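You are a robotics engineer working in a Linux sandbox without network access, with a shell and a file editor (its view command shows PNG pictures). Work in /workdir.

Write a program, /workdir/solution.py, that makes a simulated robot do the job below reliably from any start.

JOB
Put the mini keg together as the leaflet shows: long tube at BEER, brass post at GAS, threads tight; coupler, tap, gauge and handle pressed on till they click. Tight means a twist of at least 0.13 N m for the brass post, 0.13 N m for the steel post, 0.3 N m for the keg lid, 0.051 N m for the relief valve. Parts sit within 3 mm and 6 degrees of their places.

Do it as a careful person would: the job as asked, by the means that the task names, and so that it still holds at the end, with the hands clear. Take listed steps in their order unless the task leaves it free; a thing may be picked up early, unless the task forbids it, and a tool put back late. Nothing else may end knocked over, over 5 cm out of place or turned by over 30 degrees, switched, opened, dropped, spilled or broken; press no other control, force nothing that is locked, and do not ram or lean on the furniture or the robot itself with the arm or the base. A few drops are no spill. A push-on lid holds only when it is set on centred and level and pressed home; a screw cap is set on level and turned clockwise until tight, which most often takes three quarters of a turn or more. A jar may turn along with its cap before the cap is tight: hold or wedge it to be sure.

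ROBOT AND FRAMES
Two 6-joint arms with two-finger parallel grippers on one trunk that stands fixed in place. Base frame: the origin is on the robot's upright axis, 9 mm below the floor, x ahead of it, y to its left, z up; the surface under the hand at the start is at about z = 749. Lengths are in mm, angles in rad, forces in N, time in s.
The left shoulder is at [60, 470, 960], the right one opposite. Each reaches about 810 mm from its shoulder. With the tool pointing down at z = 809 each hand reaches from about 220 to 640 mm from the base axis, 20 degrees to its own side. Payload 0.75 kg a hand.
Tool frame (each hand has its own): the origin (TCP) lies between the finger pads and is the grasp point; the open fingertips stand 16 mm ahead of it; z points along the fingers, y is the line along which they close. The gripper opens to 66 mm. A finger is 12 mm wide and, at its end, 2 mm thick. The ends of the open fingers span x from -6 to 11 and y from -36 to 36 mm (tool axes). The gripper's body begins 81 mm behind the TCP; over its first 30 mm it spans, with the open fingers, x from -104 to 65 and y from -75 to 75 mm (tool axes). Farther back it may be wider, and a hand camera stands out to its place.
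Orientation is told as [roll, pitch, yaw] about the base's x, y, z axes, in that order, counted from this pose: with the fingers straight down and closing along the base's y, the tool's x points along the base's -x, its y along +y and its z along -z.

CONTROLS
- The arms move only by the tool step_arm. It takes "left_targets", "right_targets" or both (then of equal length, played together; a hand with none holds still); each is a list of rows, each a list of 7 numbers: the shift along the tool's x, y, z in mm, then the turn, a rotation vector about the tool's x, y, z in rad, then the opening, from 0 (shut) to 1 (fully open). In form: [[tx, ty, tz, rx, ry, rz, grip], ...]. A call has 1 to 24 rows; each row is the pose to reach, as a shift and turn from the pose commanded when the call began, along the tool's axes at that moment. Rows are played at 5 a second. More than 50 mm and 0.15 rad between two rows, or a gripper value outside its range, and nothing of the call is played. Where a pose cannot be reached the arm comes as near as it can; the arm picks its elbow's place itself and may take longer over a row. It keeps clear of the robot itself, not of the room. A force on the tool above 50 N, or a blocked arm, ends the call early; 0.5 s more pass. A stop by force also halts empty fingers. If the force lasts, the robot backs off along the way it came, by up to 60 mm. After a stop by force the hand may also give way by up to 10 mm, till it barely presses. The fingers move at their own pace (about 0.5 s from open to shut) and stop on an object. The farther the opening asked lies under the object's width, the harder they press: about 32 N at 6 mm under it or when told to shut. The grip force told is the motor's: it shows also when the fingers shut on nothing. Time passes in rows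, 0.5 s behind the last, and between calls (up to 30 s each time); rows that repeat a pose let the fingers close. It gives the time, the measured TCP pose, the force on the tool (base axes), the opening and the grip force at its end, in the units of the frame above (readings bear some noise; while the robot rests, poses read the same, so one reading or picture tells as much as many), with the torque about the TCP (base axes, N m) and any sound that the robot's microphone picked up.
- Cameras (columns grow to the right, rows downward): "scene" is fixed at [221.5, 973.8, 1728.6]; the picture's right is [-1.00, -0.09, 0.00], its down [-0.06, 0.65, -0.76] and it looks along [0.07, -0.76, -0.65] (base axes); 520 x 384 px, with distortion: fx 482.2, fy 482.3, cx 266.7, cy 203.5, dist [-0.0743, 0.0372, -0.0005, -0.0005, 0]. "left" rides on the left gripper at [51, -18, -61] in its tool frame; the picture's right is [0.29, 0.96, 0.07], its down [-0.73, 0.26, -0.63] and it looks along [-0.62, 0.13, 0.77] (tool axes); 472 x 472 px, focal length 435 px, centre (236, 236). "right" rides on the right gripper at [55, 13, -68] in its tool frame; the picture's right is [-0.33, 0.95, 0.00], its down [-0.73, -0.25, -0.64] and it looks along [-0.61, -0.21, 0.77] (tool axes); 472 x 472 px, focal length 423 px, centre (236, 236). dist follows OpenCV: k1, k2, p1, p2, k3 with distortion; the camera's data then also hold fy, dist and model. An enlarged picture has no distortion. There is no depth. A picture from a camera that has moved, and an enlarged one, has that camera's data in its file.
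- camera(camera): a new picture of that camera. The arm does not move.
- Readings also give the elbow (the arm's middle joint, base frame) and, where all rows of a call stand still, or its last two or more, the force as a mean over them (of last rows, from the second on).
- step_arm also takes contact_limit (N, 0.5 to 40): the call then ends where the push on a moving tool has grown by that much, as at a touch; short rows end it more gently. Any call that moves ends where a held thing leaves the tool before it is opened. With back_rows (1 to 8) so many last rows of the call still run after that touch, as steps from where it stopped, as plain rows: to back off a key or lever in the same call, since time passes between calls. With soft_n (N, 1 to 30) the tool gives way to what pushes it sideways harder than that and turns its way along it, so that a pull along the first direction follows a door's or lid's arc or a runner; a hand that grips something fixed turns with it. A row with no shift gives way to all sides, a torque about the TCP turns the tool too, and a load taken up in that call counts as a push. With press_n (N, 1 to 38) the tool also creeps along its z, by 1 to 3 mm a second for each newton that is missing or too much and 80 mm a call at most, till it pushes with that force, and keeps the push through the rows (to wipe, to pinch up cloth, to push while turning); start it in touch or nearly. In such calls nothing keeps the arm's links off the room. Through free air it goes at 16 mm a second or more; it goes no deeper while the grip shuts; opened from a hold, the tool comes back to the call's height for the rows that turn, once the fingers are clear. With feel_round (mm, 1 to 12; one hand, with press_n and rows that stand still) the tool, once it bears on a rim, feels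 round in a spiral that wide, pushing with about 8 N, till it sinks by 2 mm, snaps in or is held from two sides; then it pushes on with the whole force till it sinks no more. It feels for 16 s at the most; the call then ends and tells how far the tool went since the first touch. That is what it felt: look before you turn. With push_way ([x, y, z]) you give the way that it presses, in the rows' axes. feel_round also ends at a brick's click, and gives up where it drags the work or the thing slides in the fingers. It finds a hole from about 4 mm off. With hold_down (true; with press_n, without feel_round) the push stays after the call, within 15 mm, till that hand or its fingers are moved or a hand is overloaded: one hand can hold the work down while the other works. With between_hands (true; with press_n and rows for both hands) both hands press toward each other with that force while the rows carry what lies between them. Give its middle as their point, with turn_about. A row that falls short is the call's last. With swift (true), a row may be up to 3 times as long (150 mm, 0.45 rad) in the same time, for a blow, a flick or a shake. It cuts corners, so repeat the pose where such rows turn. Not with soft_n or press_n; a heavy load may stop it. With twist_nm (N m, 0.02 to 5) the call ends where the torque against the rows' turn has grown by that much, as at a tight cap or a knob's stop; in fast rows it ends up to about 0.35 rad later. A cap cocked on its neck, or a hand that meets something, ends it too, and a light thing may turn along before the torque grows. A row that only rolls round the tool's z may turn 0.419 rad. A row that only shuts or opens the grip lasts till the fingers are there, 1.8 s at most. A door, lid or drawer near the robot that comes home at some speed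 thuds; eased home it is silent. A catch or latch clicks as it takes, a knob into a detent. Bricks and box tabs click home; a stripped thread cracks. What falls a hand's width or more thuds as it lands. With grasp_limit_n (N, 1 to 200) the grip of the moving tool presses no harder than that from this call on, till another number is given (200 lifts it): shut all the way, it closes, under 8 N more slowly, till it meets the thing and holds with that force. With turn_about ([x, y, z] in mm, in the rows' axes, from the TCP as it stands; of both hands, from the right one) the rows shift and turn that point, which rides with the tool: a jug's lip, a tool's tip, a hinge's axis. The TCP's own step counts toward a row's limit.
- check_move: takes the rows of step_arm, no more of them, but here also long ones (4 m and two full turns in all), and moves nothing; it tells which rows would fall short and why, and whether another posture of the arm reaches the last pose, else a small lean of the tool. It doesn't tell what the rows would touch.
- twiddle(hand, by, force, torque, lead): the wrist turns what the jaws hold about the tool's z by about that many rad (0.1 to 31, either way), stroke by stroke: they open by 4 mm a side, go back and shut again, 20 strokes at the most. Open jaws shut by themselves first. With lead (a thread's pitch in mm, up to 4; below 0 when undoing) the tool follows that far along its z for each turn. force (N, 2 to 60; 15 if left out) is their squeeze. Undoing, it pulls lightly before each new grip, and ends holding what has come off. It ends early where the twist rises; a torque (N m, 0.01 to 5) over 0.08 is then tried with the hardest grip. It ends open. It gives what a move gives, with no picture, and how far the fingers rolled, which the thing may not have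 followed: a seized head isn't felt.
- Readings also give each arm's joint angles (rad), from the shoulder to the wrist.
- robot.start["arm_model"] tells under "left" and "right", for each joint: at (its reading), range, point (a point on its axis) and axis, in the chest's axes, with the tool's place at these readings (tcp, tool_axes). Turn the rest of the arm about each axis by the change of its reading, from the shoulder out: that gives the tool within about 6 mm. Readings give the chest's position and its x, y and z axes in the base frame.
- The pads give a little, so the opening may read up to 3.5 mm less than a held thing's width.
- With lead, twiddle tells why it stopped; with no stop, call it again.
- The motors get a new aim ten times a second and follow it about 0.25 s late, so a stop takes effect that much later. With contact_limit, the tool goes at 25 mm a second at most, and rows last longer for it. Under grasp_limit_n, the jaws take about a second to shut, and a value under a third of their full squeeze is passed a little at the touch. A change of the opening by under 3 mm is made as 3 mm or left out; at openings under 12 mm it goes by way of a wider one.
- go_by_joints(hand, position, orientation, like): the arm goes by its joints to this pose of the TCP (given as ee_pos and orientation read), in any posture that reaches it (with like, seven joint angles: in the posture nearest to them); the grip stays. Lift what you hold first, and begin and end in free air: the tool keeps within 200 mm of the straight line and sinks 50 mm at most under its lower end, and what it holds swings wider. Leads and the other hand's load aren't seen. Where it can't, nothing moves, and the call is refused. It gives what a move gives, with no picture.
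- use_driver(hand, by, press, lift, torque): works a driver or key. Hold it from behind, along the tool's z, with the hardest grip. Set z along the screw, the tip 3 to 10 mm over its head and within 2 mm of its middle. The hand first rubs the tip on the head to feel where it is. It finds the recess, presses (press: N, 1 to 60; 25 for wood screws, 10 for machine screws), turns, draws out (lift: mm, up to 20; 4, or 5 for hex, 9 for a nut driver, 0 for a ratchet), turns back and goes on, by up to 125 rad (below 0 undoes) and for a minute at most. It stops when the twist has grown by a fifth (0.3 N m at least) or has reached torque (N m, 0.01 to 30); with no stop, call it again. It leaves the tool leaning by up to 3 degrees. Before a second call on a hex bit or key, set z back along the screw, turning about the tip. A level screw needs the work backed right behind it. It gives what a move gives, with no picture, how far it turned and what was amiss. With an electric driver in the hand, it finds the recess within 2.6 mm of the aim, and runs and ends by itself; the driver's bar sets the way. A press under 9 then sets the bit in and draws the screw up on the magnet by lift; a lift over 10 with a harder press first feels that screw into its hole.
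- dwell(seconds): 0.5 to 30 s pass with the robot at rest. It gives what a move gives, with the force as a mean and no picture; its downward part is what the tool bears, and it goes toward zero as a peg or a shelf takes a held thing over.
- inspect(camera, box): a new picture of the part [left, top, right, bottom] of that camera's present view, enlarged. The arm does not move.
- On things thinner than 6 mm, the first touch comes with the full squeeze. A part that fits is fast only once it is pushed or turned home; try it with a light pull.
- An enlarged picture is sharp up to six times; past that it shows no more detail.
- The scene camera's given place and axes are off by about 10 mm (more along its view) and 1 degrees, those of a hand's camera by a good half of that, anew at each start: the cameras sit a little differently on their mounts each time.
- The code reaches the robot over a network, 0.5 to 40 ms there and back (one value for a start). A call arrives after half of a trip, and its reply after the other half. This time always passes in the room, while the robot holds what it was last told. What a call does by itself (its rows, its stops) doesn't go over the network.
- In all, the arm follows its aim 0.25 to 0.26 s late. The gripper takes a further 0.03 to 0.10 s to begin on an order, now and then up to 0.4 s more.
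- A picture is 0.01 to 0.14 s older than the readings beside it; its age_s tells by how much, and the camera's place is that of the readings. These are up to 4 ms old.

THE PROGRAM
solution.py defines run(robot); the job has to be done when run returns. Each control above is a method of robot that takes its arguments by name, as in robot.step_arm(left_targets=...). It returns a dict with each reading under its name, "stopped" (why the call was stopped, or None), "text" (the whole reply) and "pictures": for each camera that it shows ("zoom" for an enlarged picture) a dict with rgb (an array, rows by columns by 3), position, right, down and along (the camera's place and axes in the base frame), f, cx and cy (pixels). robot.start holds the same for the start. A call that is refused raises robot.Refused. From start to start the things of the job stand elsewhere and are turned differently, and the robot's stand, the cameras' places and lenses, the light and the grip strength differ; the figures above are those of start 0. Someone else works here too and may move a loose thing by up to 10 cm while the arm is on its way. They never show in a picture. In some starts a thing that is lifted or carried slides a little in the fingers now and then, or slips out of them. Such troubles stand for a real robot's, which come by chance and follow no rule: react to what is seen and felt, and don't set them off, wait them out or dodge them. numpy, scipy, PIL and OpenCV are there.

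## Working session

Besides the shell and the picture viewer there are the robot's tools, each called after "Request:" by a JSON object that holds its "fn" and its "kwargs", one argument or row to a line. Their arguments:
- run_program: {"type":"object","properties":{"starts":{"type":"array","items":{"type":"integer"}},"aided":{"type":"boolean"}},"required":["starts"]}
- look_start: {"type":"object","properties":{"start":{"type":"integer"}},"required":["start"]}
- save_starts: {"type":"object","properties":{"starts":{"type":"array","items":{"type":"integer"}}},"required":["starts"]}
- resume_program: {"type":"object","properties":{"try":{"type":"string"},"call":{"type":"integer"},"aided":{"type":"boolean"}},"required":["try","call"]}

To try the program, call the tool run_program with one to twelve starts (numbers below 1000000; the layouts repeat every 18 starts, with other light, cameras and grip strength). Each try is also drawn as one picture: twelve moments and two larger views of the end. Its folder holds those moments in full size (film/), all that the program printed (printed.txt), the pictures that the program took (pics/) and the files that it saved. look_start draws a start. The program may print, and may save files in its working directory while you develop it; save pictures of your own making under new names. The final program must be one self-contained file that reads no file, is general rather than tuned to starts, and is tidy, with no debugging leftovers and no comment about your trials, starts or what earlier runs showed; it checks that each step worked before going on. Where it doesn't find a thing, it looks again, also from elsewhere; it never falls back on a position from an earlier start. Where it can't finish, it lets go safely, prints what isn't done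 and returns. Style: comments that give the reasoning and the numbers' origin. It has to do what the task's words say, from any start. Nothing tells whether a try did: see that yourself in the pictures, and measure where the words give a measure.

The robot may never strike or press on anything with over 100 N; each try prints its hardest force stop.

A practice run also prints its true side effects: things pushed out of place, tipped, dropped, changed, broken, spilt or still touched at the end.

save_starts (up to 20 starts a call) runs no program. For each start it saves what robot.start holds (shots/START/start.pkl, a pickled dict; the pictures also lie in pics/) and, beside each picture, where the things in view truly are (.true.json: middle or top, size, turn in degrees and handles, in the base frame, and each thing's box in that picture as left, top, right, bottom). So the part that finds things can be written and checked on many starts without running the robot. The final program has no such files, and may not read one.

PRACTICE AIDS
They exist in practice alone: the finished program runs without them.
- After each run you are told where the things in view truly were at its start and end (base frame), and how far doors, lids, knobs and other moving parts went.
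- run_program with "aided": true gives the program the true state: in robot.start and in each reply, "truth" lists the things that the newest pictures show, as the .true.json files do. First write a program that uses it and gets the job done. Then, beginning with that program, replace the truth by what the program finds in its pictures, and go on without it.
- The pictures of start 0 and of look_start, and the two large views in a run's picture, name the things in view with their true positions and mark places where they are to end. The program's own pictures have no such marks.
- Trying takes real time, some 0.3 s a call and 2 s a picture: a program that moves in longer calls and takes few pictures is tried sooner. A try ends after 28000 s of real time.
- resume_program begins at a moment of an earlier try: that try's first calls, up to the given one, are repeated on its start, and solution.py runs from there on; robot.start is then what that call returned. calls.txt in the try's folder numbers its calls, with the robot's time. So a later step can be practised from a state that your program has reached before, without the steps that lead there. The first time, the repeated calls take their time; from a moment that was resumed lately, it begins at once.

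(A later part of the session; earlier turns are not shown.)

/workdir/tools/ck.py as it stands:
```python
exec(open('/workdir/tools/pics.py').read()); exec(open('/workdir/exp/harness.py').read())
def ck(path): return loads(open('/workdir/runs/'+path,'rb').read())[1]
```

```bash
cd /workdir && cat src/25_parts.py src/62_looking.py
```

```text
# ---------------------------------------------------------------------------
# The parts, measured in close-up pictures of the smallest kit. All parts of a
# kit share one scale, which the calibration finds. A part's origin is the middle
# of the end that goes on first, and its z points up once it is fitted. Barb,
# spout and dial point along -y. The keg's origin is the middle of its top face,
# and its x points from GAS to BEER.
# ---------------------------------------------------------------------------
PORT, KEG_HEIGHT, KEG_RADIUS = 62.8, 143.6, 91.9


def rod(start, end, radius, rim, colour):
    way = np.subtract(end, start)
    rows = [(radius, 0, 0, colour), (radius, norm(way), rim, colour), (0, norm(way), 0, colour)]
    return Solid(rows, pose(swing(EZ, unit(way)), start))


def port_shape(x, colour):
    return Solid([(17.57, 0, 1, colour), (12.83, 0, 0.4, "steel"), (12.83, 1.7, 0, "steel"), (12.33, 2.2, 0.4, "steel"),
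                  (6.85, 2.2, 0, "steel"), (6.85, 10.28, 0, "steel"), (5.95, 11.18, 0.3, "steel"),
                  (4.24, 11.18, 1, "hole"), (4.24, 0, 0, "hole")], at(x, 0, 0))


def tube_shape(length):
    return [Solid([(0, 0, 0, "steel"), (3.79, 0, 0.5, "steel"), (3.79, length - 1.93, 0, "steel"),
                   (6.485, length - 1.93, 0.5, "steel"), (6.485, length, 1, "steel"), (3.4, length, 0.6, "hole"),
                   (3.4, length - 9, 0, "hole")])]


def post_shape(metal):
    return [Solid([(7.47, 0, 0, metal), (10.5, 0, 0.7, metal), (10.5, 13.24, 0.7, metal), (9.14, 13.24, 0, metal)], sides=6),
            Solid([(7.47, 8, 0, "hole"), (7.47, 0, 1, metal), (9.14, 0, 0, metal), (9.14, 13.24, 0.3, metal),
                   (9.14, 23.14, 1, "black"), (9.14, 24.86, 1, metal), (9.14, 30.38, 0, metal), (7.87, 31.55, 0.3, metal),
                   (4.18, 31.55, 0.7, "hole"), (4.18, 27, 0, "hole")])]


def socket_body(colour):
    return Solid([(10.78, 15, 0, "hole"), (10.78, 0, 1, colour), (15.1, 0, 0.7, colour), (15.1, 11.48, 0.5, colour),
                  (13.23, 11.48, 0, colour), (13.23, 18.78, 0.3, colour), (13.23, 40.18, 0.3, colour),
                  (10.46, 43.09, 0.3, colour), (3.75, 43.09, 0.3, "steel"), (3.75, 53, 0, "steel"),
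                  (3.15, 53.64, 0.4, "steel"), (0, 53.64, 0, "steel")])


SHAPES = {
    "keg": [Solid([(0, -KEG_HEIGHT, 0, "black"), (90.4, -KEG_HEIGHT, 0, "black"), (KEG_RADIUS, -142.1, 0, "black"),
                   (KEG_RADIUS, -122.6, 0, "black"), (90.26, -121.6, 0.5, "steel")]
                  + [(80.81 + 9.45 * np.cos(a), 9.45 * (np.sin(a) - 1), 0, "steel") for a in np.linspace(0, np.pi / 2, 6)]
                  + [(22.69, 0, 0, "steel"), (22.69, 15.97, 0, "steel"), (21.93, 16.87, 0.4, "steel"),
                     (19.72, 16.87, 1, "hole"), (19.72, 0, 0, "hole")]),
            port_shape(-PORT, "yellow"), port_shape(PORT, "black")],
    "short tube": tube_shape(44.89),
    "long tube": tube_shape(143.2),
    "poppet": [Solid([(0, 0, 0, "steel"), (1.3, 0, 0, "steel"), (2.3, 1, 0.3, "steel"), (2.3, 5.55, 0, "steel"),
                      (4.7, 5.55, 0, "steel"), (5.25, 6.1, 0.3, "steel"), (5.25, 8.05, 0.3, "steel"), (5.2, 19.45, 1, "red"),
                      (5.2, 21.39, 0.2, "red"), (3.6, 23.1, 0, "red"), (2.9, 23.1, 1, "steel"), (2, 25.87, 0.4, "steel"),
                      (0, 25.87, 0, "steel")])],
    "brass post": post_shape("brass"),
    "steel post": post_shape("steel"),
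    "seal": [Solid([(23.72, 0.3, 0, "red"), (24, 0, 0, "red"), (27.45, 0, 0, "red"), (27.75, 0.3, 0, "red"),
                    (27.75, 4.45, 0, "red"), (27.45, 4.75, 0.3, "red"), (24, 4.75, 0.3, "red"), (23.72, 4.45, 0, "red"),
                    (23.72, 0.3, 0, "red"), (24, 0, 0, "red")])],
    "lid": [Solid([(23, 0, 0, "steel"), (27.8, 0, 0.5, "steel"), (27.8, 14.79, 1, "steel"), (26.2, 17.02, 1, "steel"),
                   (3.78, 17.02, 0, "steel"), (3.78, 23.2, 0, "steel"), (3.1, 23.95, 0.3, "steel"), (0, 23.95, 0, "steel")])],
    "valve": [Solid([(4.2, 6, 0, "hole"), (4.2, 0, 1, "blue"), (8.95, 0, 0.7, "blue"), (9.03, 8.3, 0.2, "blue"),
                     (9.03, 16.01, 0.5, "blue"), (5.62, 19.98, 0.5, "blue"), (1.68, 19.98, 0.7, "steel"),
                     (1.68, 24.92, 0.4, "steel"), (0, 24.92, 0, "steel")])],
    "coupler": [socket_body("grey"), rod((0, -12, 31.46), (0, -28.64, 31.46), 4.35, 0.5, "steel")],
    "tap": [socket_body("black"), rod((0, -12, 32.63), (0, -36.78, 32.63), 3.82, 0, "steel"),
            rod((0, -36.78, 32.63), (0, -44.23, 18.09), 3.82, 0.5, "steel")],
    "gauge": [Solid([(4.4, 8, 0, "hole"), (4.4, 0, 1, "brass"), (8.19, 0, 0.7, "brass"), (8.19, 11.06, 0.7, "brass"),
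                     (5.82, 11.06, 0, "brass"), (5.82, 16, 0, "brass")]),
              Solid([(0, -8.57, 0, "black"), (17.21, -8.57, 0.4, "black"), (19.1, -6.68, 0.4, "black"),
                     (19.1, 8.57, 1, "white"), (0, 8.57, 0, "white")], pose(rx(np.pi / 2), (0, 0, 34.54)))],
    "handle": [Solid([(4.2, 8, 0, "hole"), (4.2, 0, 1, "steel"), (8.15, 0, 0.7, "steel"), (8.15, 11.03, 1, "wood"),
                      (11.5, 55.51, 0, "wood"), (10.49, 60.23, 0.2, "wood"), (6.84, 62.93, 0.2, "wood"),
                      (0, 62.93, 0, "wood")])],
    "rack": [box(199.7, 57, 28.5)],
    "board": [box(209.1, 66.6, 9.5), box(65, 4.7, 17, -66, 10.5), box(65, 4.7, 17, -66, -10.5),
              rod((10, 0, 9.5), (10, 0, 19), 3.8, 1, "wood"), rod((76, 0, 9.5), (76, 0, 19), 3.8, 1, "wood")],
}
SLOTS = (-78, -26, 26, 78)  # the rack's holes
RACKED = {"short tube": 4, "long tube": 4, "poppet": 23}  # how high over the table these stand in them

# How a part can rest: its axis' tilt from upright and its spin about that axis, in degrees.
RESTS = {
    "short tube": [(0, 0), (86.4, 0), (180, 0)], "long tube": [(0, 0), (88.9, 0)], "poppet": [(0, 0), (90, 0)],
    "brass post": [(0, 0), (90, 0), (180, 0)], "steel post": [(0, 0), (90, 0), (180, 0)], "seal": [(0, 0)], "lid": [(0, 0)],
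    "valve": [(0, 0), (90, 0)], "coupler": [(0, 0), (93.4, 20), (93.4, 160)], "tap": [(0, 0), (93.8, 14), (93.8, 166)],
    "gauge": [(0, 0), (90, 90), (90, -90)], "handle": [(0, 0), (86.4, 0)],
}
# Where the fingers may pinch a part: the height on its axis, the width there, and what speaks against it. The short
# tube's flange, the posts' hexagon and the gauge's rim and stem hold less steadily than the rest.
POST_PINCHES = [(23.5, 18.3, 0), (7, 21, 1), (7, 23.8, 1)]
SOCKET_PINCHES = [(34, 26.45, 0), (26, 26.45, 0), (19.5, 26.45, 0), (7, 30.2, 0)]
PINCHES = {
    "short tube": [(27, 7.58, 0), (30, 7.58, 0), (34, 7.58, 0), (32, 11.6, 3)], "long tube": [(122, 7.58, 0)],
    "poppet": [(17, 10.5, 0)], "brass post": POST_PINCHES, "steel post": POST_PINCHES, "seal": [(6.3, 4.5, 0)],
    "lid": [(9, 55.6, 0)], "valve": [(11, 18.05, 0)], "coupler": SOCKET_PINCHES, "tap": SOCKET_PINCHES,
    "gauge": [(34.5, 17.14, 0), (34.5, 38.2, 0.3), (7.5, 16.4, 1)], "handle": [(35, 20.3, 0)],
}
SEAL_WALL = 25.6  # the soft seal stays round only if it is pinched by its wall, this far from its axis
POINTED = ("coupler", "tap", "gauge")  # the parts whose spin shows in the leaflet's view from above
TOPPLY = ("long tube", "poppet")  # these do not stand by themselves

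# The leaflet's steps. Each seat has its x on the keg and three heights of the part's origin over the keg's top: where
# it first meets its seat, where the fingers let it go, and where it ends once it has dropped, been screwed or clicked.
Seat = collections.namedtuple("Seat", "name x entry loose home")
SEATS = [Seat("long tube", PORT, 11.2, -99, -130.1), Seat("short tube", -PORT, 11.2, -5, -31.8),
         Seat("poppet", -PORT, 13.1, 7.5, 7.5), Seat("poppet", PORT, 13.1, 7.5, 7.5),
         Seat("brass post", -PORT, 33.5, 6.6, 2.3), Seat("steel post", PORT, 33.5, 6.6, 2.3),
         Seat("seal", 0, 21, 15.5, 0), Seat("lid", 0, 16.9, 9.5, 4.4), Seat("valve", 0, 28.4, 26.2, 21.4),
         Seat("coupler", -PORT, 34, 17.1, 16.3), Seat("tap", PORT, 34, 17.1, 16.3),
         Seat("gauge", -PORT, 70, 60, 59.4), Seat("handle", PORT, 70, 60, 59.4)]
# Threads: the twist that the job asks for (N m), the fingertips' height on the part, and the squeeze (N) for running it down.
THREADS = {"brass post": (0.13, 18, 10), "steel post": (0.13, 18, 10), "lid": (0.3, 6, 9), "valve": (0.051, 5, 7)}
# Push fits: the height of the face that the fingertips press on, and how far they are open there, to clear a stud.
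PUSHES = {"coupler": (43.09, 13), "tap": (43.09, 13), "gauge": (53.64, 4), "handle": (62.93, 3)}
# ---------------------------------------------------------------------------
# Finding things: where to look from, and what to make of the pictures.
# ---------------------------------------------------------------------------
def park(arm):
    """Fold the arm back over its own side of the table, where the other never comes."""
    home = np.array([-0.15 * arm.sign, -0.55, 2.0, 0, 1.3, 0])
    if norm((arm.joints - home)[:3]) > 0.1:
        arm.travel(home, rest=0)


def other_arm(arm):
    return next(other for other in arm.room.arms if other is not arm)


def arms_near(room, point):
    return sorted(room.arms, key=lambda arm: norm(arm.shoulder - point))


def free_arm(room, point):
    """The nearer arm with an empty hand, once the other is out of its way."""
    arm = next(arm for arm in arms_near(room, point) if not arm.held)
    park(other_arm(arm))
    return arm


def viewpoints(arm, point, elevation, ignore, beside, far):
    """Postures from which the camera sees the point, best at right angles to another line of sight."""
    room, other = arm.room, other_arm(arm)
    elevations = np.unique(np.clip(elevation + np.array([-0.45, -0.2, 0, 0.25, 0.55]), 0.15, 1.5))
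    choices = np.array(list(itertools.product(far + np.array([0, 80, 180, 310]), SPINS, elevations)))
    rays = direction(choices[:, 1], choices[:, 2]).T
    sight = point + rays[:, None] * np.linspace(25, choices[:, 0], 25).T[..., None]
    sight = np.concatenate([sight, np.zeros(sight.shape[:2] + (1,))], -1)
    theirs = other.balls(other.joints)[0]
    gaps = np.minimum(room.clearance(sight, [*ignore, *room.unknown, "table"], 25.0),
                      (cdist(sight[:, 1:].reshape(-1, 4)[:, :3], theirs[:, :3]) - theirs[:, 3]).reshape(len(sight), -1).min(1))
    costs = (25 - gaps) / 8 + choices[:, 0] / 300 + 2 * np.abs(choices[:, 2] - elevation)
    if beside is not None:
        costs += 4 * (rays @ unit(beside)) ** 2
    rolls = turns_about_z(SPINS[::2]) @ inv(arm.mount)
    tools = np.array([aimed(arm, eye, point, 0) @ arm.mount for eye in sight[:, -1, :3]])[:, None] @ rolls
    joints = arm.chain.solutions(tools)
    costs = costs[:, None, None] + 0.25 * norm(joints - arm.joints)
    usable = (leeway(joints) > 0.08) & (np.abs(joints[..., 4]) > 0.4) & (outreach(joints) > 0.25)
    joints = joints[usable][np.argsort(costs[usable])]
    for first in range(0, len(joints), 100):
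        clear = np.flatnonzero(arm.clearance(joints[first:first + 100], opening=WIDEST) > 40)
        if len(clear):
            yield joints[first + clear[0]]


def watch(arm, point, elevation, ignore, beside=None, far=170.0):
    arm.opening = WIDEST
    for joints in itertools.islice(viewpoints(arm, point, elevation, ignore, beside, far), 6):
        with contextlib.suppress(NoWay):
            return arm.travel(joints)
    raise Trouble(f"the {arm.side} camera has no view of the work")


def calibrate(room):
    calibration, keg = Calibration(room), room.keg
    with room.unsurveyed():
        for arm in room.arms:
            park(arm)
            if not calibration.see_fingers(arm):
                watch(arm, np.array([350, room.chance.uniform(200, 500) * arm.sign, room.table]), 1.3, [], far=400)
                if not calibration.see_fingers(arm):  # against another background
                    raise Trouble(f"the {arm.side} camera does not see its fingers")
        for arm in room.arms:
            for x, y, elevation in ((450, 0, 1.0), (380, -150, 1.2), (380, 150, 1.2), (550, 0, 1.3), (450, 330, 1.1), (450, -330, 1.1)):
                if not calibration.sightings[arm]:
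                    guess = np.array([x, y, keg.place[2]]) if calibration.first_guess is None else keg.place + [0, y / 6, 0]
                    watch(arm, guess, elevation, [keg], far=430)
                    calibration.see_keg(arm, keg)
            if not calibration.sightings[arm]:
                raise Trouble("the keg is not found")
            for joints in calibration.views(arm, keg, 12):
                with contextlib.suppress(Trouble):
                    arm.travel(joints)
                    calibration.see_keg(arm, keg)
            park(arm)
    misfit = calibration.residuals(calibration.values).std()  # about 0.8 when all is well
    log("cal", room.scale, room.table, keg.place, misfit, [len(s) for s in calibration.sightings.values()])
    if misfit > 1.8 or min(map(len, calibration.sightings.values())) < 9:
        raise Trouble("the views of the keg disagree")


def refit_keg(room, pictures, reach=8.0):
    """Follow the keg, which slides and turns a little when it is worked on. Gives whether it was seen."""
    keg, start = room.keg, room.keg.T
    for turn in (0, -0.12, 0.12, -0.24, -0.36, -0.48):  # screwing turns it clockwise
        room.move_keg(start @ pose(rz(turn)))
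        fit = locate(pictures, keg.shape, keg.T, reach, spread([reach, reach, 0.01], [1e-4, 1e-4, 0.08]), room.solids(keg.place, [keg]))
        log("  keg", fit.score, fit.count, difference(fit.T, start)[[0, 1, 5]])
        if fit.score > 0.5:
            break
    room.move_keg(pose(rz(heading(fit.T[:3, 0])), np.r_[fit.T[:2, 3], start[2, 3]]) if fit.score > 0.5 else start)
    return fit.score > 0.5


def find_keg(room):
    """Look at the keg where it was; if it is not there, search from farther and farther."""
    keg, beside = room.keg, None
    for far in (280, 400, 450, 500):
        arm = free_arm(room, keg.place)
        watch(arm, keg.place, 1.1, [keg, *room.fitted], beside, far)
        picture = arm.look(keg.place, far)
        beside = (picture.eye - keg.place) * [1, 1, 0]
        fit = spot_keg(room, picture)
        if fit.score > 0.4:
            room.move_keg(pose(rz(heading(fit.T[:3, 0])), picture.on_level(picture.project(fit.T[:3, 3]), keg.place[2])))
        if refit_keg(room, [picture]):
            return
    raise Trouble("the keg is not found")


def close_ups(room, point, span, ignore, far):
    """Two pictures of a place, from directions as different as can be."""
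    arm, pictures = free_arm(room, point), []
    for _ in range(2):
        watch(arm, point, 0.9, ignore, pictures[0].eye - point if pictures else None, far)
        pictures.append(arm.look(point, span))
    return pictures


def overlap(part, T, other, theirs):
    apart = cdist(apply(T, part.skin[::20]), apply(theirs, other.skin[::20]))
    return min(apart.min(0).mean(), apart.min(1).mean()) < 9


def allot(missing, finds):
    """Share out the places where something was seen among the missing parts, so that the fits add up best."""
    places = []
    for part, fit in sorted(finds, key=lambda find: -find[1].score):
        fits = next((fits for first, T, fits in places if overlap(part, fit.T, first, T)), {})
        if not fits:
            places.append((part, fit.T, fits))
        fits.setdefault(part.name, fit)
    gains = np.array([[fits[part.name].score - LIKELY if part.name in fits else 0 for *_, fits in places] for part in missing])
    return {missing[i]: places[j][2][missing[i].name] for i, j in zip(*linear_sum_assignment(-gains)) if gains[i, j] > 0}


def survey(room):
    """Map the table, and find the loose parts whose places are not known."""
    pictures = []
    for arm in room.arms:
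        park(arm)
    with room.unsurveyed():
        for arm in room.arms:
            for x, y in ((330, 540), (330, 320), (330, 100), (600, 100), (600, 320), (600, 540)):
                scatter = np.r_[room.chance.uniform(-40, 40, 2), 0]  # another survey sees behind other things
                watch(arm, np.array([x, y * arm.sign, room.table]) + scatter, 1.5, room.things, far=430)
                pictures.append(arm.look())
            park(arm)
        plan = TableMap(room, pictures)
        room.forget(*room.holders, room.backdrop, *(part for part in room.loose if part.in_hand is None and plan.lacks(part)))
        room.top, room.backdrop = plan.top, Thing("backdrop", [Backdrop(plan.behind)], at(0, 0, room.table))
        seen = filter(plan.find_holder, (Thing(name, sized(name, room.scale)) for name in ("rack", "board")))
        room.holders = list({holder.name: holder for holder in [*room.holders, *seen]}.values())
        room.things += [room.backdrop, *room.holders]
        # Each spot is the point under it, how far round it to search, and the picture's middle height and span.
        spots = []
        for holder in room.holders:
            places, look = (SLOTS, (7, 45, 100)) if holder.name == "rack" else ((-66, 0, 66), (36, 20, 140))
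            spots += [(apply(holder.T, EX * x * room.scale), *look) for x in places]
        spots += [(foot, 30, 15, 140) for foot in plan.spots()]
        spots += [(apply(room.keg.T, 55 * direction(angle, 0)), 40, 15, 160) for angle in SPINS[3::6]]
        missing = [part for part in room.loose if part not in room.things]
        finds, chosen = [], {}
        for foot, reach, height, span in spots:
            sure = [part for part, fit in chosen.items() if fit.score > SURE]
            if len(sure) == len(missing):
                break
            with contextlib.suppress(Trouble):
                views = close_ups(room, foot + EZ * height, span, room.loose + room.holders, 320)
                log("SPOT", foot.round(1).tolist(), reach)
                for part in {part.name: part for part in missing}.values():
                    fit = recognise(room, views, part, foot, reach)
                    if fit.score > 0.15:
                        log("   ", part.name, fit.score, np.array(fit.parts), fit.count, apply(fit.T, part.middle))
                    if fit.score > LIKELY and not any(overlap(part, fit.T, other, other.T)
                                                      for other in room.loose + room.fitted if other not in missing):
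                        finds.append((part, fit))
            chosen = allot(missing, finds)
    for part, fit in chosen.items():
        log("found", part.name, fit.score, apply(fit.T, part.middle), fit.T[2, :3])
        part.T = fit.T
        room.things.append(part)


def examine(room, part):
    """Measure a loose part's pose from near by. Gives whether it is where it was."""
    foot = np.r_[part.centre[:2], room.keg.place[2] if part.centre[2] > room.keg.place[2] else room.table]
    pictures = close_ups(room, part.centre, part.length + 70, [part], 170 + part.length / 2)
    fit = recognise(room, pictures, part, foot, 7 if part.name in RACKED and part.T[2, 2] > 0.9 else 22)
    log("examine", part.name, fit.score, np.array(getattr(fit, "parts", 0)), difference(fit.T, part.T)[:3], fit.T[2, :3])
    if fit.score > LIKELY:
        part.T = fit.T
    else:
        room.forget(part)
    return fit.score > LIKELY
```

```bash
cd /workdir; cat tools/ck2.py; cat exp/job.py; cat exp/harness.py | head -90; ls bank | tr '\n' ' '; ls tools exp | tr '\n' ' '
```

```text
exec(open('/workdir/tools/ck.py').read())
import time
log=lambda *a:print(*[round(float(x),2) if isinstance(x,(float,np.floating)) else x for x in a])
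def fresh(path):
    room=ck(path)
    room.parts[:2]=sorted(room.parts[:2],key=lambda p:p.name)
    for i,old in enumerate(room.parts):
        new=Part(SEATS[i],room.scale); new.T=old.T; old.__dict__=new.__dict__
    return room
def at_call(run,cp,n):
    """room as believed at picture call n"""
    room=fresh('%s/ck_%s.pkl'%(run,cp)); a,b=run.split('_start'); d,C,looks,F=load_run(a+':'+b)
    r=[c[3] for k,c in sorted(C.items()) if k<=n and 'left_ee_pos' in c[3]][-1]
    for arm in room.arms: arm.held=None; arm.read(r)
    left=list(room.parts); room.forget(*room.parts)
    for name,T,h in looks[n]['things']:
        if name=='keg': room.keg.T=T
        p=next((p for p in left if p.name==name),None)
        if p:
            left.remove(p); p.T=T; p.in_hand=None; room.things.append(p)
            if h: arm=min(room.arms,key=lambda a:norm(a.tool[:3,3]-p.centre)); arm.held=p; p.in_hand=inv(arm.tool)@T
    return room,(lambda *ns:[get_pic(looks,F,k) for k in ns])
def why(room,p,k=3):
    g=Grasps(room,p); T=p.T@g.poses
    for arm in room.arms:
        c,J=reach_costs(arm,T,opening_for(g.widths),LIFT,room.things+['table']); ok=np.flatnonzero(np.isfinite(c)); print(arm.side,len(ok),sorted(set(np.degrees(np.arccos(-g.poses[ok,2,2])).round().tolist())))
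        if len(ok):
            b=arm.balls(J[ok],opening_for(g.widths[ok])); b[...,3]+=np.where(b[...,3]>0,6,0)
            G={t if t=='table' else t.name:room.clearance(b,[o for o in room.things+['table'] if o is not t]) for t in room.things+['table'] if t is not p}
            m=np.min(list(G.values()),0)
            for i in np.argsort(-m)[:k]: print('   ',c[ok[i]].round(1),np.degrees(np.arccos(-g.poses[ok[i],2,2])).round(),apply(g.poses[ok[i]],PINCH).round(),{n:float(v[i].round(1)) for n,v in G.items() if v[i]<8})
            c2,_=reach_costs(arm,T,opening_for(g.widths),LIFT,[p]); print('  free',np.isfinite(c2).sum())
TN={'short tube':'short gas tube','long tube':'long dip tube','poppet':'poppet','brass post':'brass post','steel post':'steel post','seal':'lid seal','lid':'keg lid','valve':'relief valve','coupler':'gas coupler','tap':'beer tap','gauge':'pressure gauge','handle':'tap handle','keg':'mini keg'}
STOP=None
def tr(robot,*names):
    if not robot.truth: return
    robot.camera(camera='scene')
    for n in names: log('TRUTH',n,[(t['centre'],t['yaw'],t['tilt'],t['foot_top_z']) for t in robot.truth.get(TN[n],[])])
def main(robot,room):
    if room is None:
        room=Room(); [Arm(robot,s,room) for s in('left','right')]; room.stage=0
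    try:
        if room.stage<1: persist(room,calibrate); room.stage=1; checkpoint('cal',room)
        if room.stage<2:
            persist(room,find_parts); room.stage=2; checkpoint('found',room)
            miss=[p.name for p in room.parts if p not in room.things]
            if miss: print('missing',miss)
        if STOP=='found': return
        if room.stage<3: persist(room,place_keg); room.stage=3; tr(robot,'keg'); checkpoint('keg',room)
        if STOP=='keg': return
        for i,part in enumerate(room.parts):
            if part.done: continue
            log('=====',part.name); persist(room,fit_up_to,part); tr(robot,part.name,'keg'); checkpoint('p%d'%i,room)
            if STOP==i: return
        print('DONE')
    except Trouble as t: print('GAVE UP',t,room.at_work and room.at_work.name)
    withdraw(room)
# ===== DEV HARNESS =====
import pickle, io, time, base64, sys, zlib
np.set_printoptions(precision=3,suppress=True,linewidth=220)
_LOGF=None; SPY=None
def log(*a):
    global _LOGF
    if SPY is None: return
    if _LOGF is None: _LOGF=open('log.txt','w',buffering=1)
    print('#%d %.0f'%(SPY.n,SPY.clock),*[round(float(x),3) if isinstance(x,(float,np.floating)) else x for x in a],file=_LOGF)
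class Spy:
    def __init__(s,robot,n=0):
        s.r=robot; s.start=robot.start; s.Refused=robot.Refused; s.n=n; s.calls=[]; s.truth={}; s.clock=robot.start.get('clock',0); s.note(robot.start); s.looks={}
    def note(s,r):
        k={}
        for t in r.get('truth') or []: k.setdefault(t['name'],[]).append(t)
        s.truth.update(k)
    def __getattr__(s,name):
        f=getattr(s.r,name)
        def call(**k):
            try: r=f(**k)
            except s.Refused: log('REFUSED',name,np.round(k.get('like',0),2)); raise
            s.n+=1; s.note(r); s.clock=r.get('clock',s.clock)
            s.calls.append((s.n,name,k,{a:(b if a!='pictures' else {c:{x:y for x,y in p.items() if x!='rgb'} for c,p in b.items()}) for a,b in r.items()}))
            known=('stopped','text','clock','truth','pictures','taken')
            ex={a:b for a,b in r.items() if a not in known and not a.startswith(('left_','right_','chest')) and 'joints allow' not in a}
            if r['stopped'] or (ex and name not in('inspect','check_move','camera')): log('  >>',name,r['stopped'],ex)
            return r
        return call
class _P(pickle.Pickler):
    def persistent_id(s,o):
        if isinstance(o,Spy): return 'SPY'
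        if isinstance(o,type) and globals().get(o.__name__) is o and o.__module__==Spy.__module__: return o.__name__
        if isinstance(o,np.ndarray) and o.size>100000 and o.dtype==np.uint8: return 'BIG'
class _U(pickle.Unpickler):
    def persistent_load(s,i): return np.zeros((472,472,3),np.uint8) if i=='BIG' else globals()[i]
def dumps(o):
    b=io.BytesIO(); _P(b,4).dump(o); return zlib.compress(b.getvalue())
def loads(b): return _U(io.BytesIO(zlib.decompress(b))).load()
def checkpoint(name,state):
    SPY.dwell(seconds=0.5)
    open('ck_%s.pkl'%name.replace(' ','_'),'wb').write(dumps((SPY.n,state,SPY.truth))); log('CHECKPOINT',name,SPY.n)
_look=Arm.look
def _spy_look(s,*a,**k):
    p=_look(s,*a,**k); p.number=SPY.n
    SPY.looks[SPY.n]=dict(side=s.side,camera=p.camera,f=p.f,centre=p.centre,tool=s.tool,joints=s.joints,width=s.width,scale=s.room.scale,table=s.room.table,things=[(t.name,t.T,t.in_hand is not None) for t in s.room.things])
    return p
Arm.look=_spy_look
RESUME=None; BANK=None
def run(robot):
    global SPY
    SPY=Spy(robot); state=None; t0=time.process_time(); w0=time.time()
    if RESUME:
        SPY.n,state,tr=loads(base64.b64decode(RESUME)); SPY.truth={**tr,**SPY.truth}
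    elif BANK:
        key='%.0f_%.0f'%tuple(robot.start['left_ee_pos'][:2])
        _,state,tr=loads(open('/workdir/bank/%s_%s.pkl'%(key,BANK),'rb').read()); SPY.truth={**tr,**SPY.truth}
        for arm in state.arms:
            arm.read(robot.start); arm.way=np.zeros(6); arm.command=arm.joints-arm.lag(arm.joints,arm.way); arm.opening=arm.width
        state.parts[:2]=sorted(state.parts[:2],key=lambda p:p.name)
        for i,old in enumerate(state.parts):
            new=Part(SEATS[i],state.scale); new.T=old.T; old.__dict__=new.__dict__
    try: main(SPY,state)
    finally:
        pickle.dump((SPY.calls,SPY.looks),open('calls.pkl','wb')); print('calls',SPY.n,'clock',SPY.clock,'cpu %.0f'%(time.process_time()-t0),'wall %.0f'%(time.time()-w0))
272_101_cal.pkl 272_101_found.pkl 275_92_cal.pkl 275_92_found.pkl 290_13_cal.pkl 290_13_found.pkl 299_190_cal.pkl 299_190_found.pkl 312_168_cal.pkl 312_168_found.pkl 340_97_cal.pkl 340_97_found.pkl 348_66_cal.pkl 348_66_found.pkl 348_69_cal.pkl 348_69_found.pkl 365_205_cal.pkl 365_205_found.pkl 453_346_cal.pkl 453_346_found.pkl exp: e1.py e10.py e11.py e12.py e13.py e14.py e15.py e16.py e17.py e18.py e19.py e2.py e20.py e21.py e22.py e23.py e24.py e3.py e30.py e4.py e5.py e6.py e7.py e8.py e9.py harness.py job.py kegobs.pkl lay.pkl lay.py lib0.py  tools: L T bank.py build.py ck.py ck2.py dev.py fitarm.py fitfingers.py fitkeg.py fitparts.py fitshape.py fnd.py ins.py jt.py lay.py lay2.py lay3.py mont.py mt.py pics.py pl.py plan.py plan5.py shapes0.py sub.py sv.py v.py 
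```

```bash
cd /workdir && cat src/30_picture.py src/55_recognise.py src/40_room.py
```

```text
# ---------------------------------------------------------------------------
# Pictures, and fitting a shape's outline to their edges.
# ---------------------------------------------------------------------------
UNSEEN = 0.25  # the score of an outline point that cannot be seen
FARTHEST_SLIDE = 45  # in cells; farther off, an outline's perspective no longer holds


class Picture:
    """A hand camera's picture, with the camera's pose as well as it is known."""

    def __init__(self, data, camera):
        self.rgb, self.camera = data["rgb"], camera
        self.f = data["f"]
        self.centre = np.array([data["cx"], data["cy"]]) - 0.5  # counted from the first pixel's middle
        self.size = np.array(self.rgb.shape[1::-1])
        self.free = np.ones(self.rgb.shape[:2], np.uint8)  # 0 where a finger covers the view
        # Colour differences count double: mirror-like parts differ little from the wood in brightness.
        mix = np.float32([[0.33, 0.33, 0.33], [1, -1, 0], [0.5, 0.5, -1]])
        smooth = cv2.GaussianBlur(cv2.transform(self.rgb.astype(np.float32), mix), (0, 0), 1.0)
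        self.slopes = [cv2.Sobel(smooth, cv2.CV_32F, *order, scale=0.125) for order in ((1, 0), (0, 1))]
        self.logs = np.log(cv2.GaussianBlur(self.rgb.astype(np.float32), (0, 0), 1.2) + 8)
        self.cache = {}

    @property
    def eye(self):
        return self.camera[:3, 3]

    def project(self, points):
        local = apply(inv(self.camera), points)
        return local[..., :2] / np.maximum(local[..., 2:], 1.0) * self.f + self.centre

    def ray(self, pixels):
        flat = (np.asarray(pixels, float) - self.centre) / self.f
        return flat @ self.camera[:3, :2].T + self.camera[:3, 2]

    def on_level(self, pixels, z):
        ray = self.ray(pixels)
        return self.eye + ray * ((z - self.eye[2]) / np.minimum(ray[..., 2:], -0.02))

    def mm_per_pixel(self, point):
        return max((point - self.eye) @ self.camera[:3, 2], 20.0) / self.f

    def cover(self, corners):
        """Mark what lies behind a convex body as unseen."""
        hull = cv2.convexHull(np.clip(self.project(corners), -2e4, 2e4).astype(np.int32))
        cv2.fillConvexPoly(self.free, hull, 0)
        cv2.polylines(self.free, [hull], True, 0, int(4 + self.f / 120))

    def shows(self, pixels, margin=3):
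        inside = ((pixels > margin) & (pixels < self.size - 1 - margin)).all(-1)
        index = np.clip(np.round(pixels), 0, self.size - 1).astype(int)
        return inside & (self.free[index[..., 1], index[..., 0]] > 0)

    def outline(self, shape, T, others=(), gap_px=5.0):
        """The visible outline of the shape at T: points, pixels, pixel normals, weights."""
        eye = apply(inv(T), self.eye)
        rows = np.vstack([solid.outline(eye, gap_px * self.mm_per_pixel(T[:3, 3])) for solid in shape])
        rows = rows[self.shows(self.project(apply(T, rows[:, :3])))]
        lifted = rows[:, :3] + 0.12 * rows[:, 6:9]  # off the surface, so that it does not hide its own edge
        rows = rows[unhidden(lifted, eye, shape) & unhidden(apply(T, lifted), self.eye, others)]
        points = apply(T, rows[:, :3])
        pixels = self.project(points)
        along = (self.project(apply(T, rows[:, :3] + 0.05 * rows[:, 3:6])) - pixels) / 0.05
        shortened = np.minimum(norm(along) * norm(points - self.eye) / self.f, 1)  # edges seen end-on count less
        return points, pixels, unit(along)[:, ::-1] * [1, -1], rows[:, 9] * shortened

    def nearest_edges(self, pixels, normals, reach):
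        """For each pixel, the offset along its normal to the likeliest edge, and that edge's clarity."""
        half = int(2.5 * reach) + 2
        steps = np.arange(-half, half + 1)
        grid = (pixels[:, None] + steps[:, None] * normals[:, None]).astype(np.float32)
        gx, gy = (cv2.remap(slope, grid, None, cv2.INTER_LINEAR) for slope in self.slopes)
        nx, ny = normals[:, 0, None, None], normals[:, 1, None, None]
        across, along = norm(gx * nx + gy * ny), norm(gx * ny - gy * nx)
        left, mid, right = across[:, :-2], across[:, 1:-1], across[:, 2:]
        strength = np.maximum(mid - 1.5 * along[:, 1:-1], 0) * (mid >= left) * (mid > right) * self.shows(grid[:, 1:-1])
        clarity = strength ** 2 / (strength ** 2 + 2.0 ** 2)  # grain gives slopes of about 1 level a pixel
        best = np.argmax(clarity * strength ** 0.3 * np.exp(-0.5 * (steps[1:-1] / reach) ** 2), 1)
        pick = np.arange(len(pixels)), best
        bend = np.minimum(left[pick] - 2 * mid[pick] + right[pick], -1e-6)
        return steps[1:-1][best] + np.clip(0.5 * (left[pick] - right[pick]) / bend, -0.5, 0.5), clarity[pick]

    def edge_maps(self, cell):
        """Edge clarity for eight directions on a grid of that many pixels; unseen places are indifferent."""
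        if cell not in self.cache:
            gx, gy = self.slopes
            xx, xy, yy = ((a * b).sum(2) for a, b in ((gx, gx), (gx, gy), (gy, gy)))
            maps = []
            for angle in np.arange(8) * np.pi / 8:
                c, s = float(np.cos(angle)), float(np.sin(angle))
                across = np.maximum(c * c * xx + 2 * c * s * xy + s * s * yy, 0)
                strength = np.maximum(np.sqrt(across) - 2 * np.sqrt(np.abs(xx + yy - across)), 0)
                clarity = cv2.dilate(strength ** 2 / (strength ** 2 + 3.0 ** 2), np.ones((cell | 1, cell | 1), np.uint8))
                clarity[self.free == 0] = UNSEEN
                maps.append(self.coarse(clarity, cell))
            self.cache[cell] = np.array([np.pad(layer, FARTHEST_SLIDE + 1, constant_values=UNSEEN) for layer in maps])
        return self.cache[cell]

    def coarse(self, image, cell):
        columns, rows = self.size // cell
        return cv2.resize(image[:rows * cell, :columns * cell], (columns, rows), interpolation=cv2.INTER_AREA)

    def pull(self, points, normals):
        """How fast each point's pixel moves along its normal when the point moves."""
        local = apply(inv(self.camera), points)
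        rate = np.c_[normals, -(normals * local[:, :2]).sum(1) / local[:, 2]] * (self.f / local[:, 2:])
        return rate @ self.camera[:3, :3].T


class Fit:
    """A fitted pose, the share of its outline that lies on edges, and what the pictures tell of it."""

    def __init__(self, T, score=0.0, count=0, information=np.zeros((6, 6))):
        self.T, self.score, self.count, self.information = T, score, count, information


def spread(shift, turn, axes=np.eye(3)):
    """Information matrix of a pose known to these deviations along and about the axes."""
    both = np.kron(np.eye(2), axes)
    return both @ np.diag(np.r_[np.ones(3) * shift, np.ones(3) * turn] ** -2.0) @ both.T


def fit_outline(pictures, shape, T, prior, others=(), reaches=(5, 3, 2, 1.3, 1, 1), expected=None):
    """Move the shape till its outline lies on the pictures' edges.

    The search narrows over the rounds (reaches, in pixels). The prior holds the
    pose near the expected one in the directions that the pictures leave open.
    """
    expected = T if expected is None else expected
    result = Fit(T)
    for reach in reaches:
        rates, offsets, weights, total = [], [], [], 0.0
        for picture in pictures:
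            points, pixels, normals, weight = picture.outline(shape(picture) if callable(shape) else shape, T, others)
            if len(points):
                offset, clarity = picture.nearest_edges(pixels, normals, reach)
                pull = picture.pull(points, normals)
                rates.append(np.c_[pull, np.cross(points - T[:3, 3], pull)])
                offsets.append(offset)
                weights.append(weight * clarity)
                total += weight.sum()
        if total < 5:
            return Fit(T)
        rates, offsets, weights = np.vstack(rates), np.concatenate(offsets), np.concatenate(weights)
        step, away = np.zeros(6), difference(T, expected)
        for width in (1.5 * reach, 0.8 * reach, 0.5 * reach):
            w = weights / (1 + ((offsets - rates @ step) / width) ** 2) ** 2
            information = rates.T @ (rates * w[:, None]) / reach ** 2
            step = np.linalg.solve(information + prior, rates.T @ (w * offsets) / reach ** 2 - prior @ away)
        T = nudged(T, step)
        score = weights @ np.exp(-0.5 * (offsets - rates @ step) ** 2) / total
        result = Fit(T, score, total, information)
    return result


def slide_scores(picture, shape, T, reach, others, cell):
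    """How well the outline lies on edges when it is slid over the picture, by up to reach cells each way."""
    _, pixels, normals, weights = picture.outline(shape, T, others, gap_px=1.6 * cell)
    if weights.sum() < 4:
        return np.full((2 * reach + 1,) * 2, UNSEEN, np.float32)
    layers = np.round(np.arctan2(normals[:, 1], normals[:, 0]) * 8 / np.pi).astype(int) % 8
    windows = np.lib.stride_tricks.sliding_window_view(picture.edge_maps(cell), (2 * reach + 1,) * 2, axis=(1, 2))
    columns, rows = ((pixels + 0.5) // cell).astype(int).T + FARTHEST_SLIDE + 1 - reach
    return np.tensordot((weights / weights.sum()).astype(np.float32), windows[layers, rows, columns], 1)


def slide(picture, shape, T, reach_mm, others=(), cell=3, keep=1):
    """Slide the outline over the picture. Gives the best scores with their shifts in pixels."""
    reach = int(min(reach_mm / picture.mm_per_pixel(T[:3, 3]) / cell + 1, FARTHEST_SLIDE))
    scores = slide_scores(picture, shape, T, reach, others, cell)
    rows, columns = np.nonzero(scores == cv2.dilate(scores, np.ones((5, 5), np.uint8)))
    order = np.argsort(1e-5 * np.hypot(rows - reach, columns - reach) - scores[rows, columns])[:keep]
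    return [(scores[rows[i], columns[i]], cell * np.array([columns[i] - reach, rows[i] - reach])) for i in order]


def refine(pictures, shape, start, prior, others, expected=None):
    """The better of a narrow search, which keeps to the nearest edges, and a wide one."""
    return max((fit_outline(pictures, shape, start, prior, others, wide + (4, 3, 2, 1.3, 1, 1), expected)
                for wide in ((), (12, 9, 6))), key=lambda fit: fit.score)


def locate(pictures, shape, T, reach_mm, prior, others=()):
    """Fit a shape that may lie up to reach_mm from T. The first picture is the one that is searched."""
    first, best = pictures[0], Fit(T)
    cell = int(np.clip(reach_mm / first.mm_per_pixel(T[:3, 3]) / 10, 3, 6))
    for _, shift in slide(first, shape(first) if callable(shape) else shape, T, reach_mm, others, cell, keep=2):
        start = shifted(T, first.camera[:3, :2] @ shift * first.mm_per_pixel(T[:3, 3]))
        best = max(best, refine(pictures, shape, start, prior, others, T), key=lambda fit: fit.score)
    return best
# ---------------------------------------------------------------------------
# Telling which part lies at a spot, and how.
# ---------------------------------------------------------------------------
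LIKELY, SURE = 0.27, 0.38


def sample(image, pixels):
    index = np.clip(np.round(pixels), 0, np.array(image.shape[1::-1]) - 1).astype(int)
    return image[index[..., 1], index[..., 0]]


def hue(logs):
    """Red against green and green against blue, which light and shade leave alone."""
    return -np.diff(logs, axis=-1)


def ramp(value, start, end):
    return np.clip((value - start) / (end - start), 0, 1)


def colour_match(pictures, part, T, others):
    """The share of the part's visible surface that has its colour."""
    pick = slice(None, None, len(part.skin) // 300 + 1)
    points, normals, names = part.skin[pick] + 0.2 * part.normals[pick], part.normals[pick], part.colours[pick]
    matches, weights = [0.8], [0.3]  # the benefit of the doubt, for a standing steel tube that only mirrors the table
    for picture in pictures:
        eye, pixels = apply(inv(T), picture.eye), picture.project(apply(T, points))
        logs = sample(picture.logs, pixels)
        red, yellow = hue(logs).T
        facing = (unit(eye - points) * normals).sum(1)
        # A surface that mirrors the ceiling is lighter than one that mirrors the table, and only there is steel plain.
        mirrored = (2 * facing[:, None] * normals - unit(eye - points)) @ T[2, :3]
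        light = logs[:, 1] - np.median(picture.logs[::8, ::8, 1]) - 0.45 * mirrored
        plain = ramp(np.hypot(red, yellow) + 0.1 * mirrored, 0.42, 0.24)
        likeness = {"red": ramp(red, 0.4, 0.65), "blue": ramp(-red - yellow, 0.3, 0.55), "wood": ramp(red, 0.22, 0.34),
                    "brass": ramp(yellow, 0.2, 0.48) * ramp(red, 0.7, 0.5), "steel": plain, "white": plain * ramp(light, -0.3, 0),
                    "grey": plain * ramp(light, -0.6, 0), "black": plain * ramp(light, 0.1, -0.5)}
        telling = (facing > 0.3) & (names != "hole") & ((names != "steel") | (mirrored > 0.1)) & picture.shows(pixels)
        telling[telling] = unhidden(points[telling], eye, part.shape) & unhidden(apply(T, points[telling]), picture.eye, others)
        for name in set(names[telling]):
            matches.append(likeness[name][telling & (names == name)].mean())
            weights.append(np.sum(telling & (names == name)) ** 0.5)  # so a small patch of another colour still counts
    return np.average(matches, weights=weights)


def resting_places(room, part, foot, reach):
    """The part's resting poses near the point foot, each with the heights that it may have there."""
    tops = {0.0}
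    for holder in room.holders:
        tops |= {block.corners[0, 2] for block in holder.shape
                 if isinstance(block, Block) and block.distance(apply(inv(holder.T), foot)) < reach}
    for rest in part.rests:
        upright = rest[2, 2] > 0.99
        heights = set() if upright and part.name in TOPPLY else set(tops)
        if upright and part.name in RACKED and max(tops) > 25:
            heights.add(RACKED[part.name] * room.scale)
        turn = 2 * np.pi if part.name in POINTED or abs(rest[2, 2]) < 0.99 else 1.0 if "post" in part.name else 0.01
        for yaw in np.arange(0, turn, min(0.25, 11 / part.length)) if heights else ():
            yield pose(rz(yaw), foot) @ rest, sorted(heights)


def recognise(room, pictures, part, foot, reach):
    """The best fit of the part within reach of the point foot. Its score is that of outline and colour together."""
    others = room.solids(foot, [part])
    cells = [int(np.clip(2.2 / picture.mm_per_pixel(foot), 3, 9)) for picture in pictures]
    steps = np.linspace(-reach, reach, int(reach * 1.5))
    offsets = np.array(list(itertools.product(steps, steps, [0])))
    starts = []
    for T, heights in resting_places(room, part, foot, reach):
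        T, shifts = shifted(T, EZ * heights[0]), np.vstack([offsets + EZ * (height - heights[0]) for height in heights])
        middle, total = apply(T, part.middle), 0
        for picture, cell in zip(pictures, cells):
            slides = (picture.project(middle + shifts) - picture.project(middle)) / cell
            far = int(min(np.abs(slides).max() + 1, FARTHEST_SLIDE))
            total = total + sample(slide_scores(picture, part.shape, T, far, (), cell), slides + far) / len(pictures)
        starts.append((total.max(), shifted(T, shifts[total.argmax()])))
    starts = sorted(starts, key=lambda start: -start[0])[:10]
    starts = [(score * (0.3 + 0.7 * colour_match(pictures, part, T, others)), T) for score, T in starts]
    best = Fit(part.T)
    for score, T in sorted(starts, key=lambda start: -start[0])[:3]:
        if score > 0.2:
            fit = refine(pictures, part.shape, T, spread([5, 5, 0.7], [0.03, 0.03, 0.2]), others)
            fit.parts = score, fit.score, colour_match(pictures, part, fit.T, others)
            fit.score *= (0.3 + 0.7 * colour_match(pictures, part, fit.T, others)) * ramp(fit.count, 15, 68)  # little in view tells little
            # The rack's brown sides and edges can pass for a part that would lie inside it.
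            upper = apply(fit.T, part.skin[part.skin[:, 2] > (0.7 * part.length if fit.T[2, 2] > 0.9 else 0)][::10])
            if all(holder.shape[0].distance(apply(inv(holder.T), upper)).min() > -3 for holder in room.holders):
                best = max(best, fit, key=lambda fit: fit.score)
    return best


def spot_keg(room, picture):
    """The best fit of the keg anywhere in a picture: first the round body, then the heading, by the yellow ring."""
    body, top = room.keg.shape[:1], room.keg.place[2]
    level = spread([30, 30, 30], [0.04, 0.04, 0.15])
    starts = []
    for place in picture.on_level(list(itertools.product(*np.outer(picture.size, np.linspace(0.1, 0.9, 5)))), top):
        for score, shift in slide(picture, body, at(*place), 70, cell=7):
            starts.append((score, at(*picture.on_level(picture.project(place) + shift, top))))
    around = spins(EZ, np.arange(12) * np.pi / 6)[..., 0]
    ring = (around * 15.2 - PORT * EX) * room.scale
    yellow = hue(picture.logs)[..., 1] * picture.free
    best = Fit(room.keg.T)
    for _, T in sorted(starts, key=lambda start: -start[0])[:4]:
        T = fit_outline([picture], body, T, level, (), (12, 9, 6, 4, 3, 2, 1.3)).T
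        T = max((T @ pose(rz(yaw)) for yaw in np.arange(0, 2 * np.pi, 0.03)),
                key=lambda turned: sample(yellow, picture.project(apply(turned, ring))).mean())
        fit = fit_outline([picture], room.keg.shape, T, level)
        rings = [np.percentile(sample(yellow, picture.project(apply(fit.T, ring * side))), 70) for side in (1, -1)]
        if rings[0] > rings[1] + 0.3 and fit.count > 100:
            best = max(best, fit, key=lambda fit: fit.score)
    return best
# ---------------------------------------------------------------------------
# What stands on the table, and how far an arm is from it.
# ---------------------------------------------------------------------------
STAND = 185.0  # the robot's own platform reaches this far ahead, as check_move shows


class Trouble(Exception):
    """A step did not work."""


class Lost(Trouble):
    """A part is not in the fingers as it should be."""


class NoWay(Trouble):
    """An arm finds no free way to a posture."""


class Unreachable(Trouble):
    """No grasp brings a part to where it should go."""


class Thing:
    """A part or an obstacle. While a hand holds it, in_hand is its pose in that tool's frame."""

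    def __init__(self, name, shape, T=np.eye(4)):
        self.name, self.shape, self.T = name, shape, T
        self.in_hand = None
        self.extent = max(solid.extent for solid in shape)

    @property
    def place(self):
        return self.T[:3, 3]

    def distance(self, points):
        local = apply(inv(self.T), points)
        return np.min([solid.distance(local) for solid in self.shape], axis=0)


def sized(name, scale):
    return placed(SHAPES[name], np.eye(4), scale)


class Part(Thing):
    def __init__(self, seat, scale):
        super().__init__(seat.name, sized(seat.name, scale))
        self.seat = seat
        self.clicked = self.done = False
        self.skin, self.normals, self.colours = map(np.concatenate, zip(*[solid.surface(1.2) for solid in self.shape]))
        self.length = self.skin[:, 2].max()
        self.middle = EZ * self.length / 2
        self.shunned = []  # the arms and grasps that failed to pick it up
        self.perched = False  # whether it was just seen sitting wrongly on its seat
        self.cramped = False  # whether the hands lacked the room to get at it
        # Points on the rims and along the axis stand for the part when it is carried past things.
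        around = spins(EZ, np.arange(8) * np.pi / 4)[..., 0]
        points = np.vstack([apply(solid.frame, np.vstack([around * r + EZ * z for r, z in zip(solid.r, solid.z)]
                                                         + [EZ * z for z in np.arange(solid.z.min(), solid.z.max(), 15)]))
                            for solid in self.shape])
        points = points[np.unique(np.round(points / 4), axis=0, return_index=True)[1]]
        self.balls = np.c_[points, np.zeros(len(points))]
        # Its resting poses on the level z = 0, with the middle of its axis over the origin.
        turns = [ry(tilt) @ rz(spin) for tilt, spin in np.radians(RESTS[self.name])]
        self.rests = [pose(R, [-R[0, 2] * self.length / 2, 0, -(self.skin @ R[2]).min()]) for R in turns]

    @property
    def centre(self):
        return apply(self.T, self.middle)


class Room:
    def __init__(self):
        self.table = 760.0  # the highest that the task allows, till the calibration has measured it
        self.scale = 1.07  # the middle of the kits' sizes, likewise
        self.things = [Thing("stand", [box(400, 1600, 140)], at(STAND - 205, 0, 700)),
                       Thing("mast", [box(400, 600, 1200)], at(-250, 0, 700))]
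        self.keg = Thing("keg", sized("keg", self.scale), at(450, 0, 749 + KEG_HEIGHT * self.scale))  # till it is seen
        self.things.append(self.keg)
        # What may stand on a table that has not been surveyed: parts up to the long tube's height, and the leaflet behind.
        self.unknown = [Thing("parts", [box(700, 1500, 190)], at(540, 0, 760)), Thing("far", [box(300, 1500, 290)], at(760, 0, 760))]
        self.arms = []
        self.holders = []  # the rack and the drying board
        self.parts = []  # in the leaflet's order; those whose places are known are also among the things
        self.fitted = []  # the parts that are on their seats
        self.top = self.backdrop = None  # where the table's top is, and what stands behind it
        self.at_work = None  # the part that is being fitted
        self.chance = np.random.default_rng(0)

    @property
    def loose(self):
        return [part for part in self.parts if part not in self.fitted]

    @contextlib.contextmanager
    def unsurveyed(self):
        """Keep the arms high for a while."""
        self.things += self.unknown
        try:
            yield
        finally:
            self.forget(*self.unknown)

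    def forget(self, *things):
        self.things = [thing for thing in self.things if thing not in things]

    def seat_pose(self, seat, height):
        return self.keg.T @ at(seat.x * self.scale, 0, height * self.scale)

    def move_keg(self, T):
        for thing in self.fitted:
            thing.T = T @ inv(self.keg.T) @ thing.T
        self.keg.T = T

    def clearance(self, balls, ignore=(), enough=60.0):
        """For each set of balls, the smallest distance to the table and to what is not in a hand."""
        gaps = np.minimum(balls[..., 2] - balls[..., 3] - self.table, enough) if "table" not in ignore else (
            np.full(balls.shape[:-1], enough))
        for thing in self.things:
            if thing.in_hand is None and thing not in ignore:
                near = norm(balls[..., :3] - thing.place) - balls[..., 3] < thing.extent + enough
                if near.any():
                    gaps[near] = np.minimum(gaps[near], thing.distance(balls[near][:, :3]) - balls[near][:, 3])
        return gaps.min(-1)

    def solids(self, point, ignore=()):
        """The solids, in the base frame, that may hide what a camera looks for near the point."""
        return [solid.placed(thing.T) for thing in self.things if thing not in ignore and thing.name in SHAPES
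                and (thing is self.keg or thing.distance(point) < 70) for solid in thing.shape]


def carried(balls, T):
    """The balls at each of the poses T."""
    points = balls[..., :3] @ np.swapaxes(T[..., :3, :3], -1, -2) + T[..., None, :3, 3]
    return np.concatenate([points, np.broadcast_to(balls[..., 3:], points.shape[:-1] + (1,))], -1)
```

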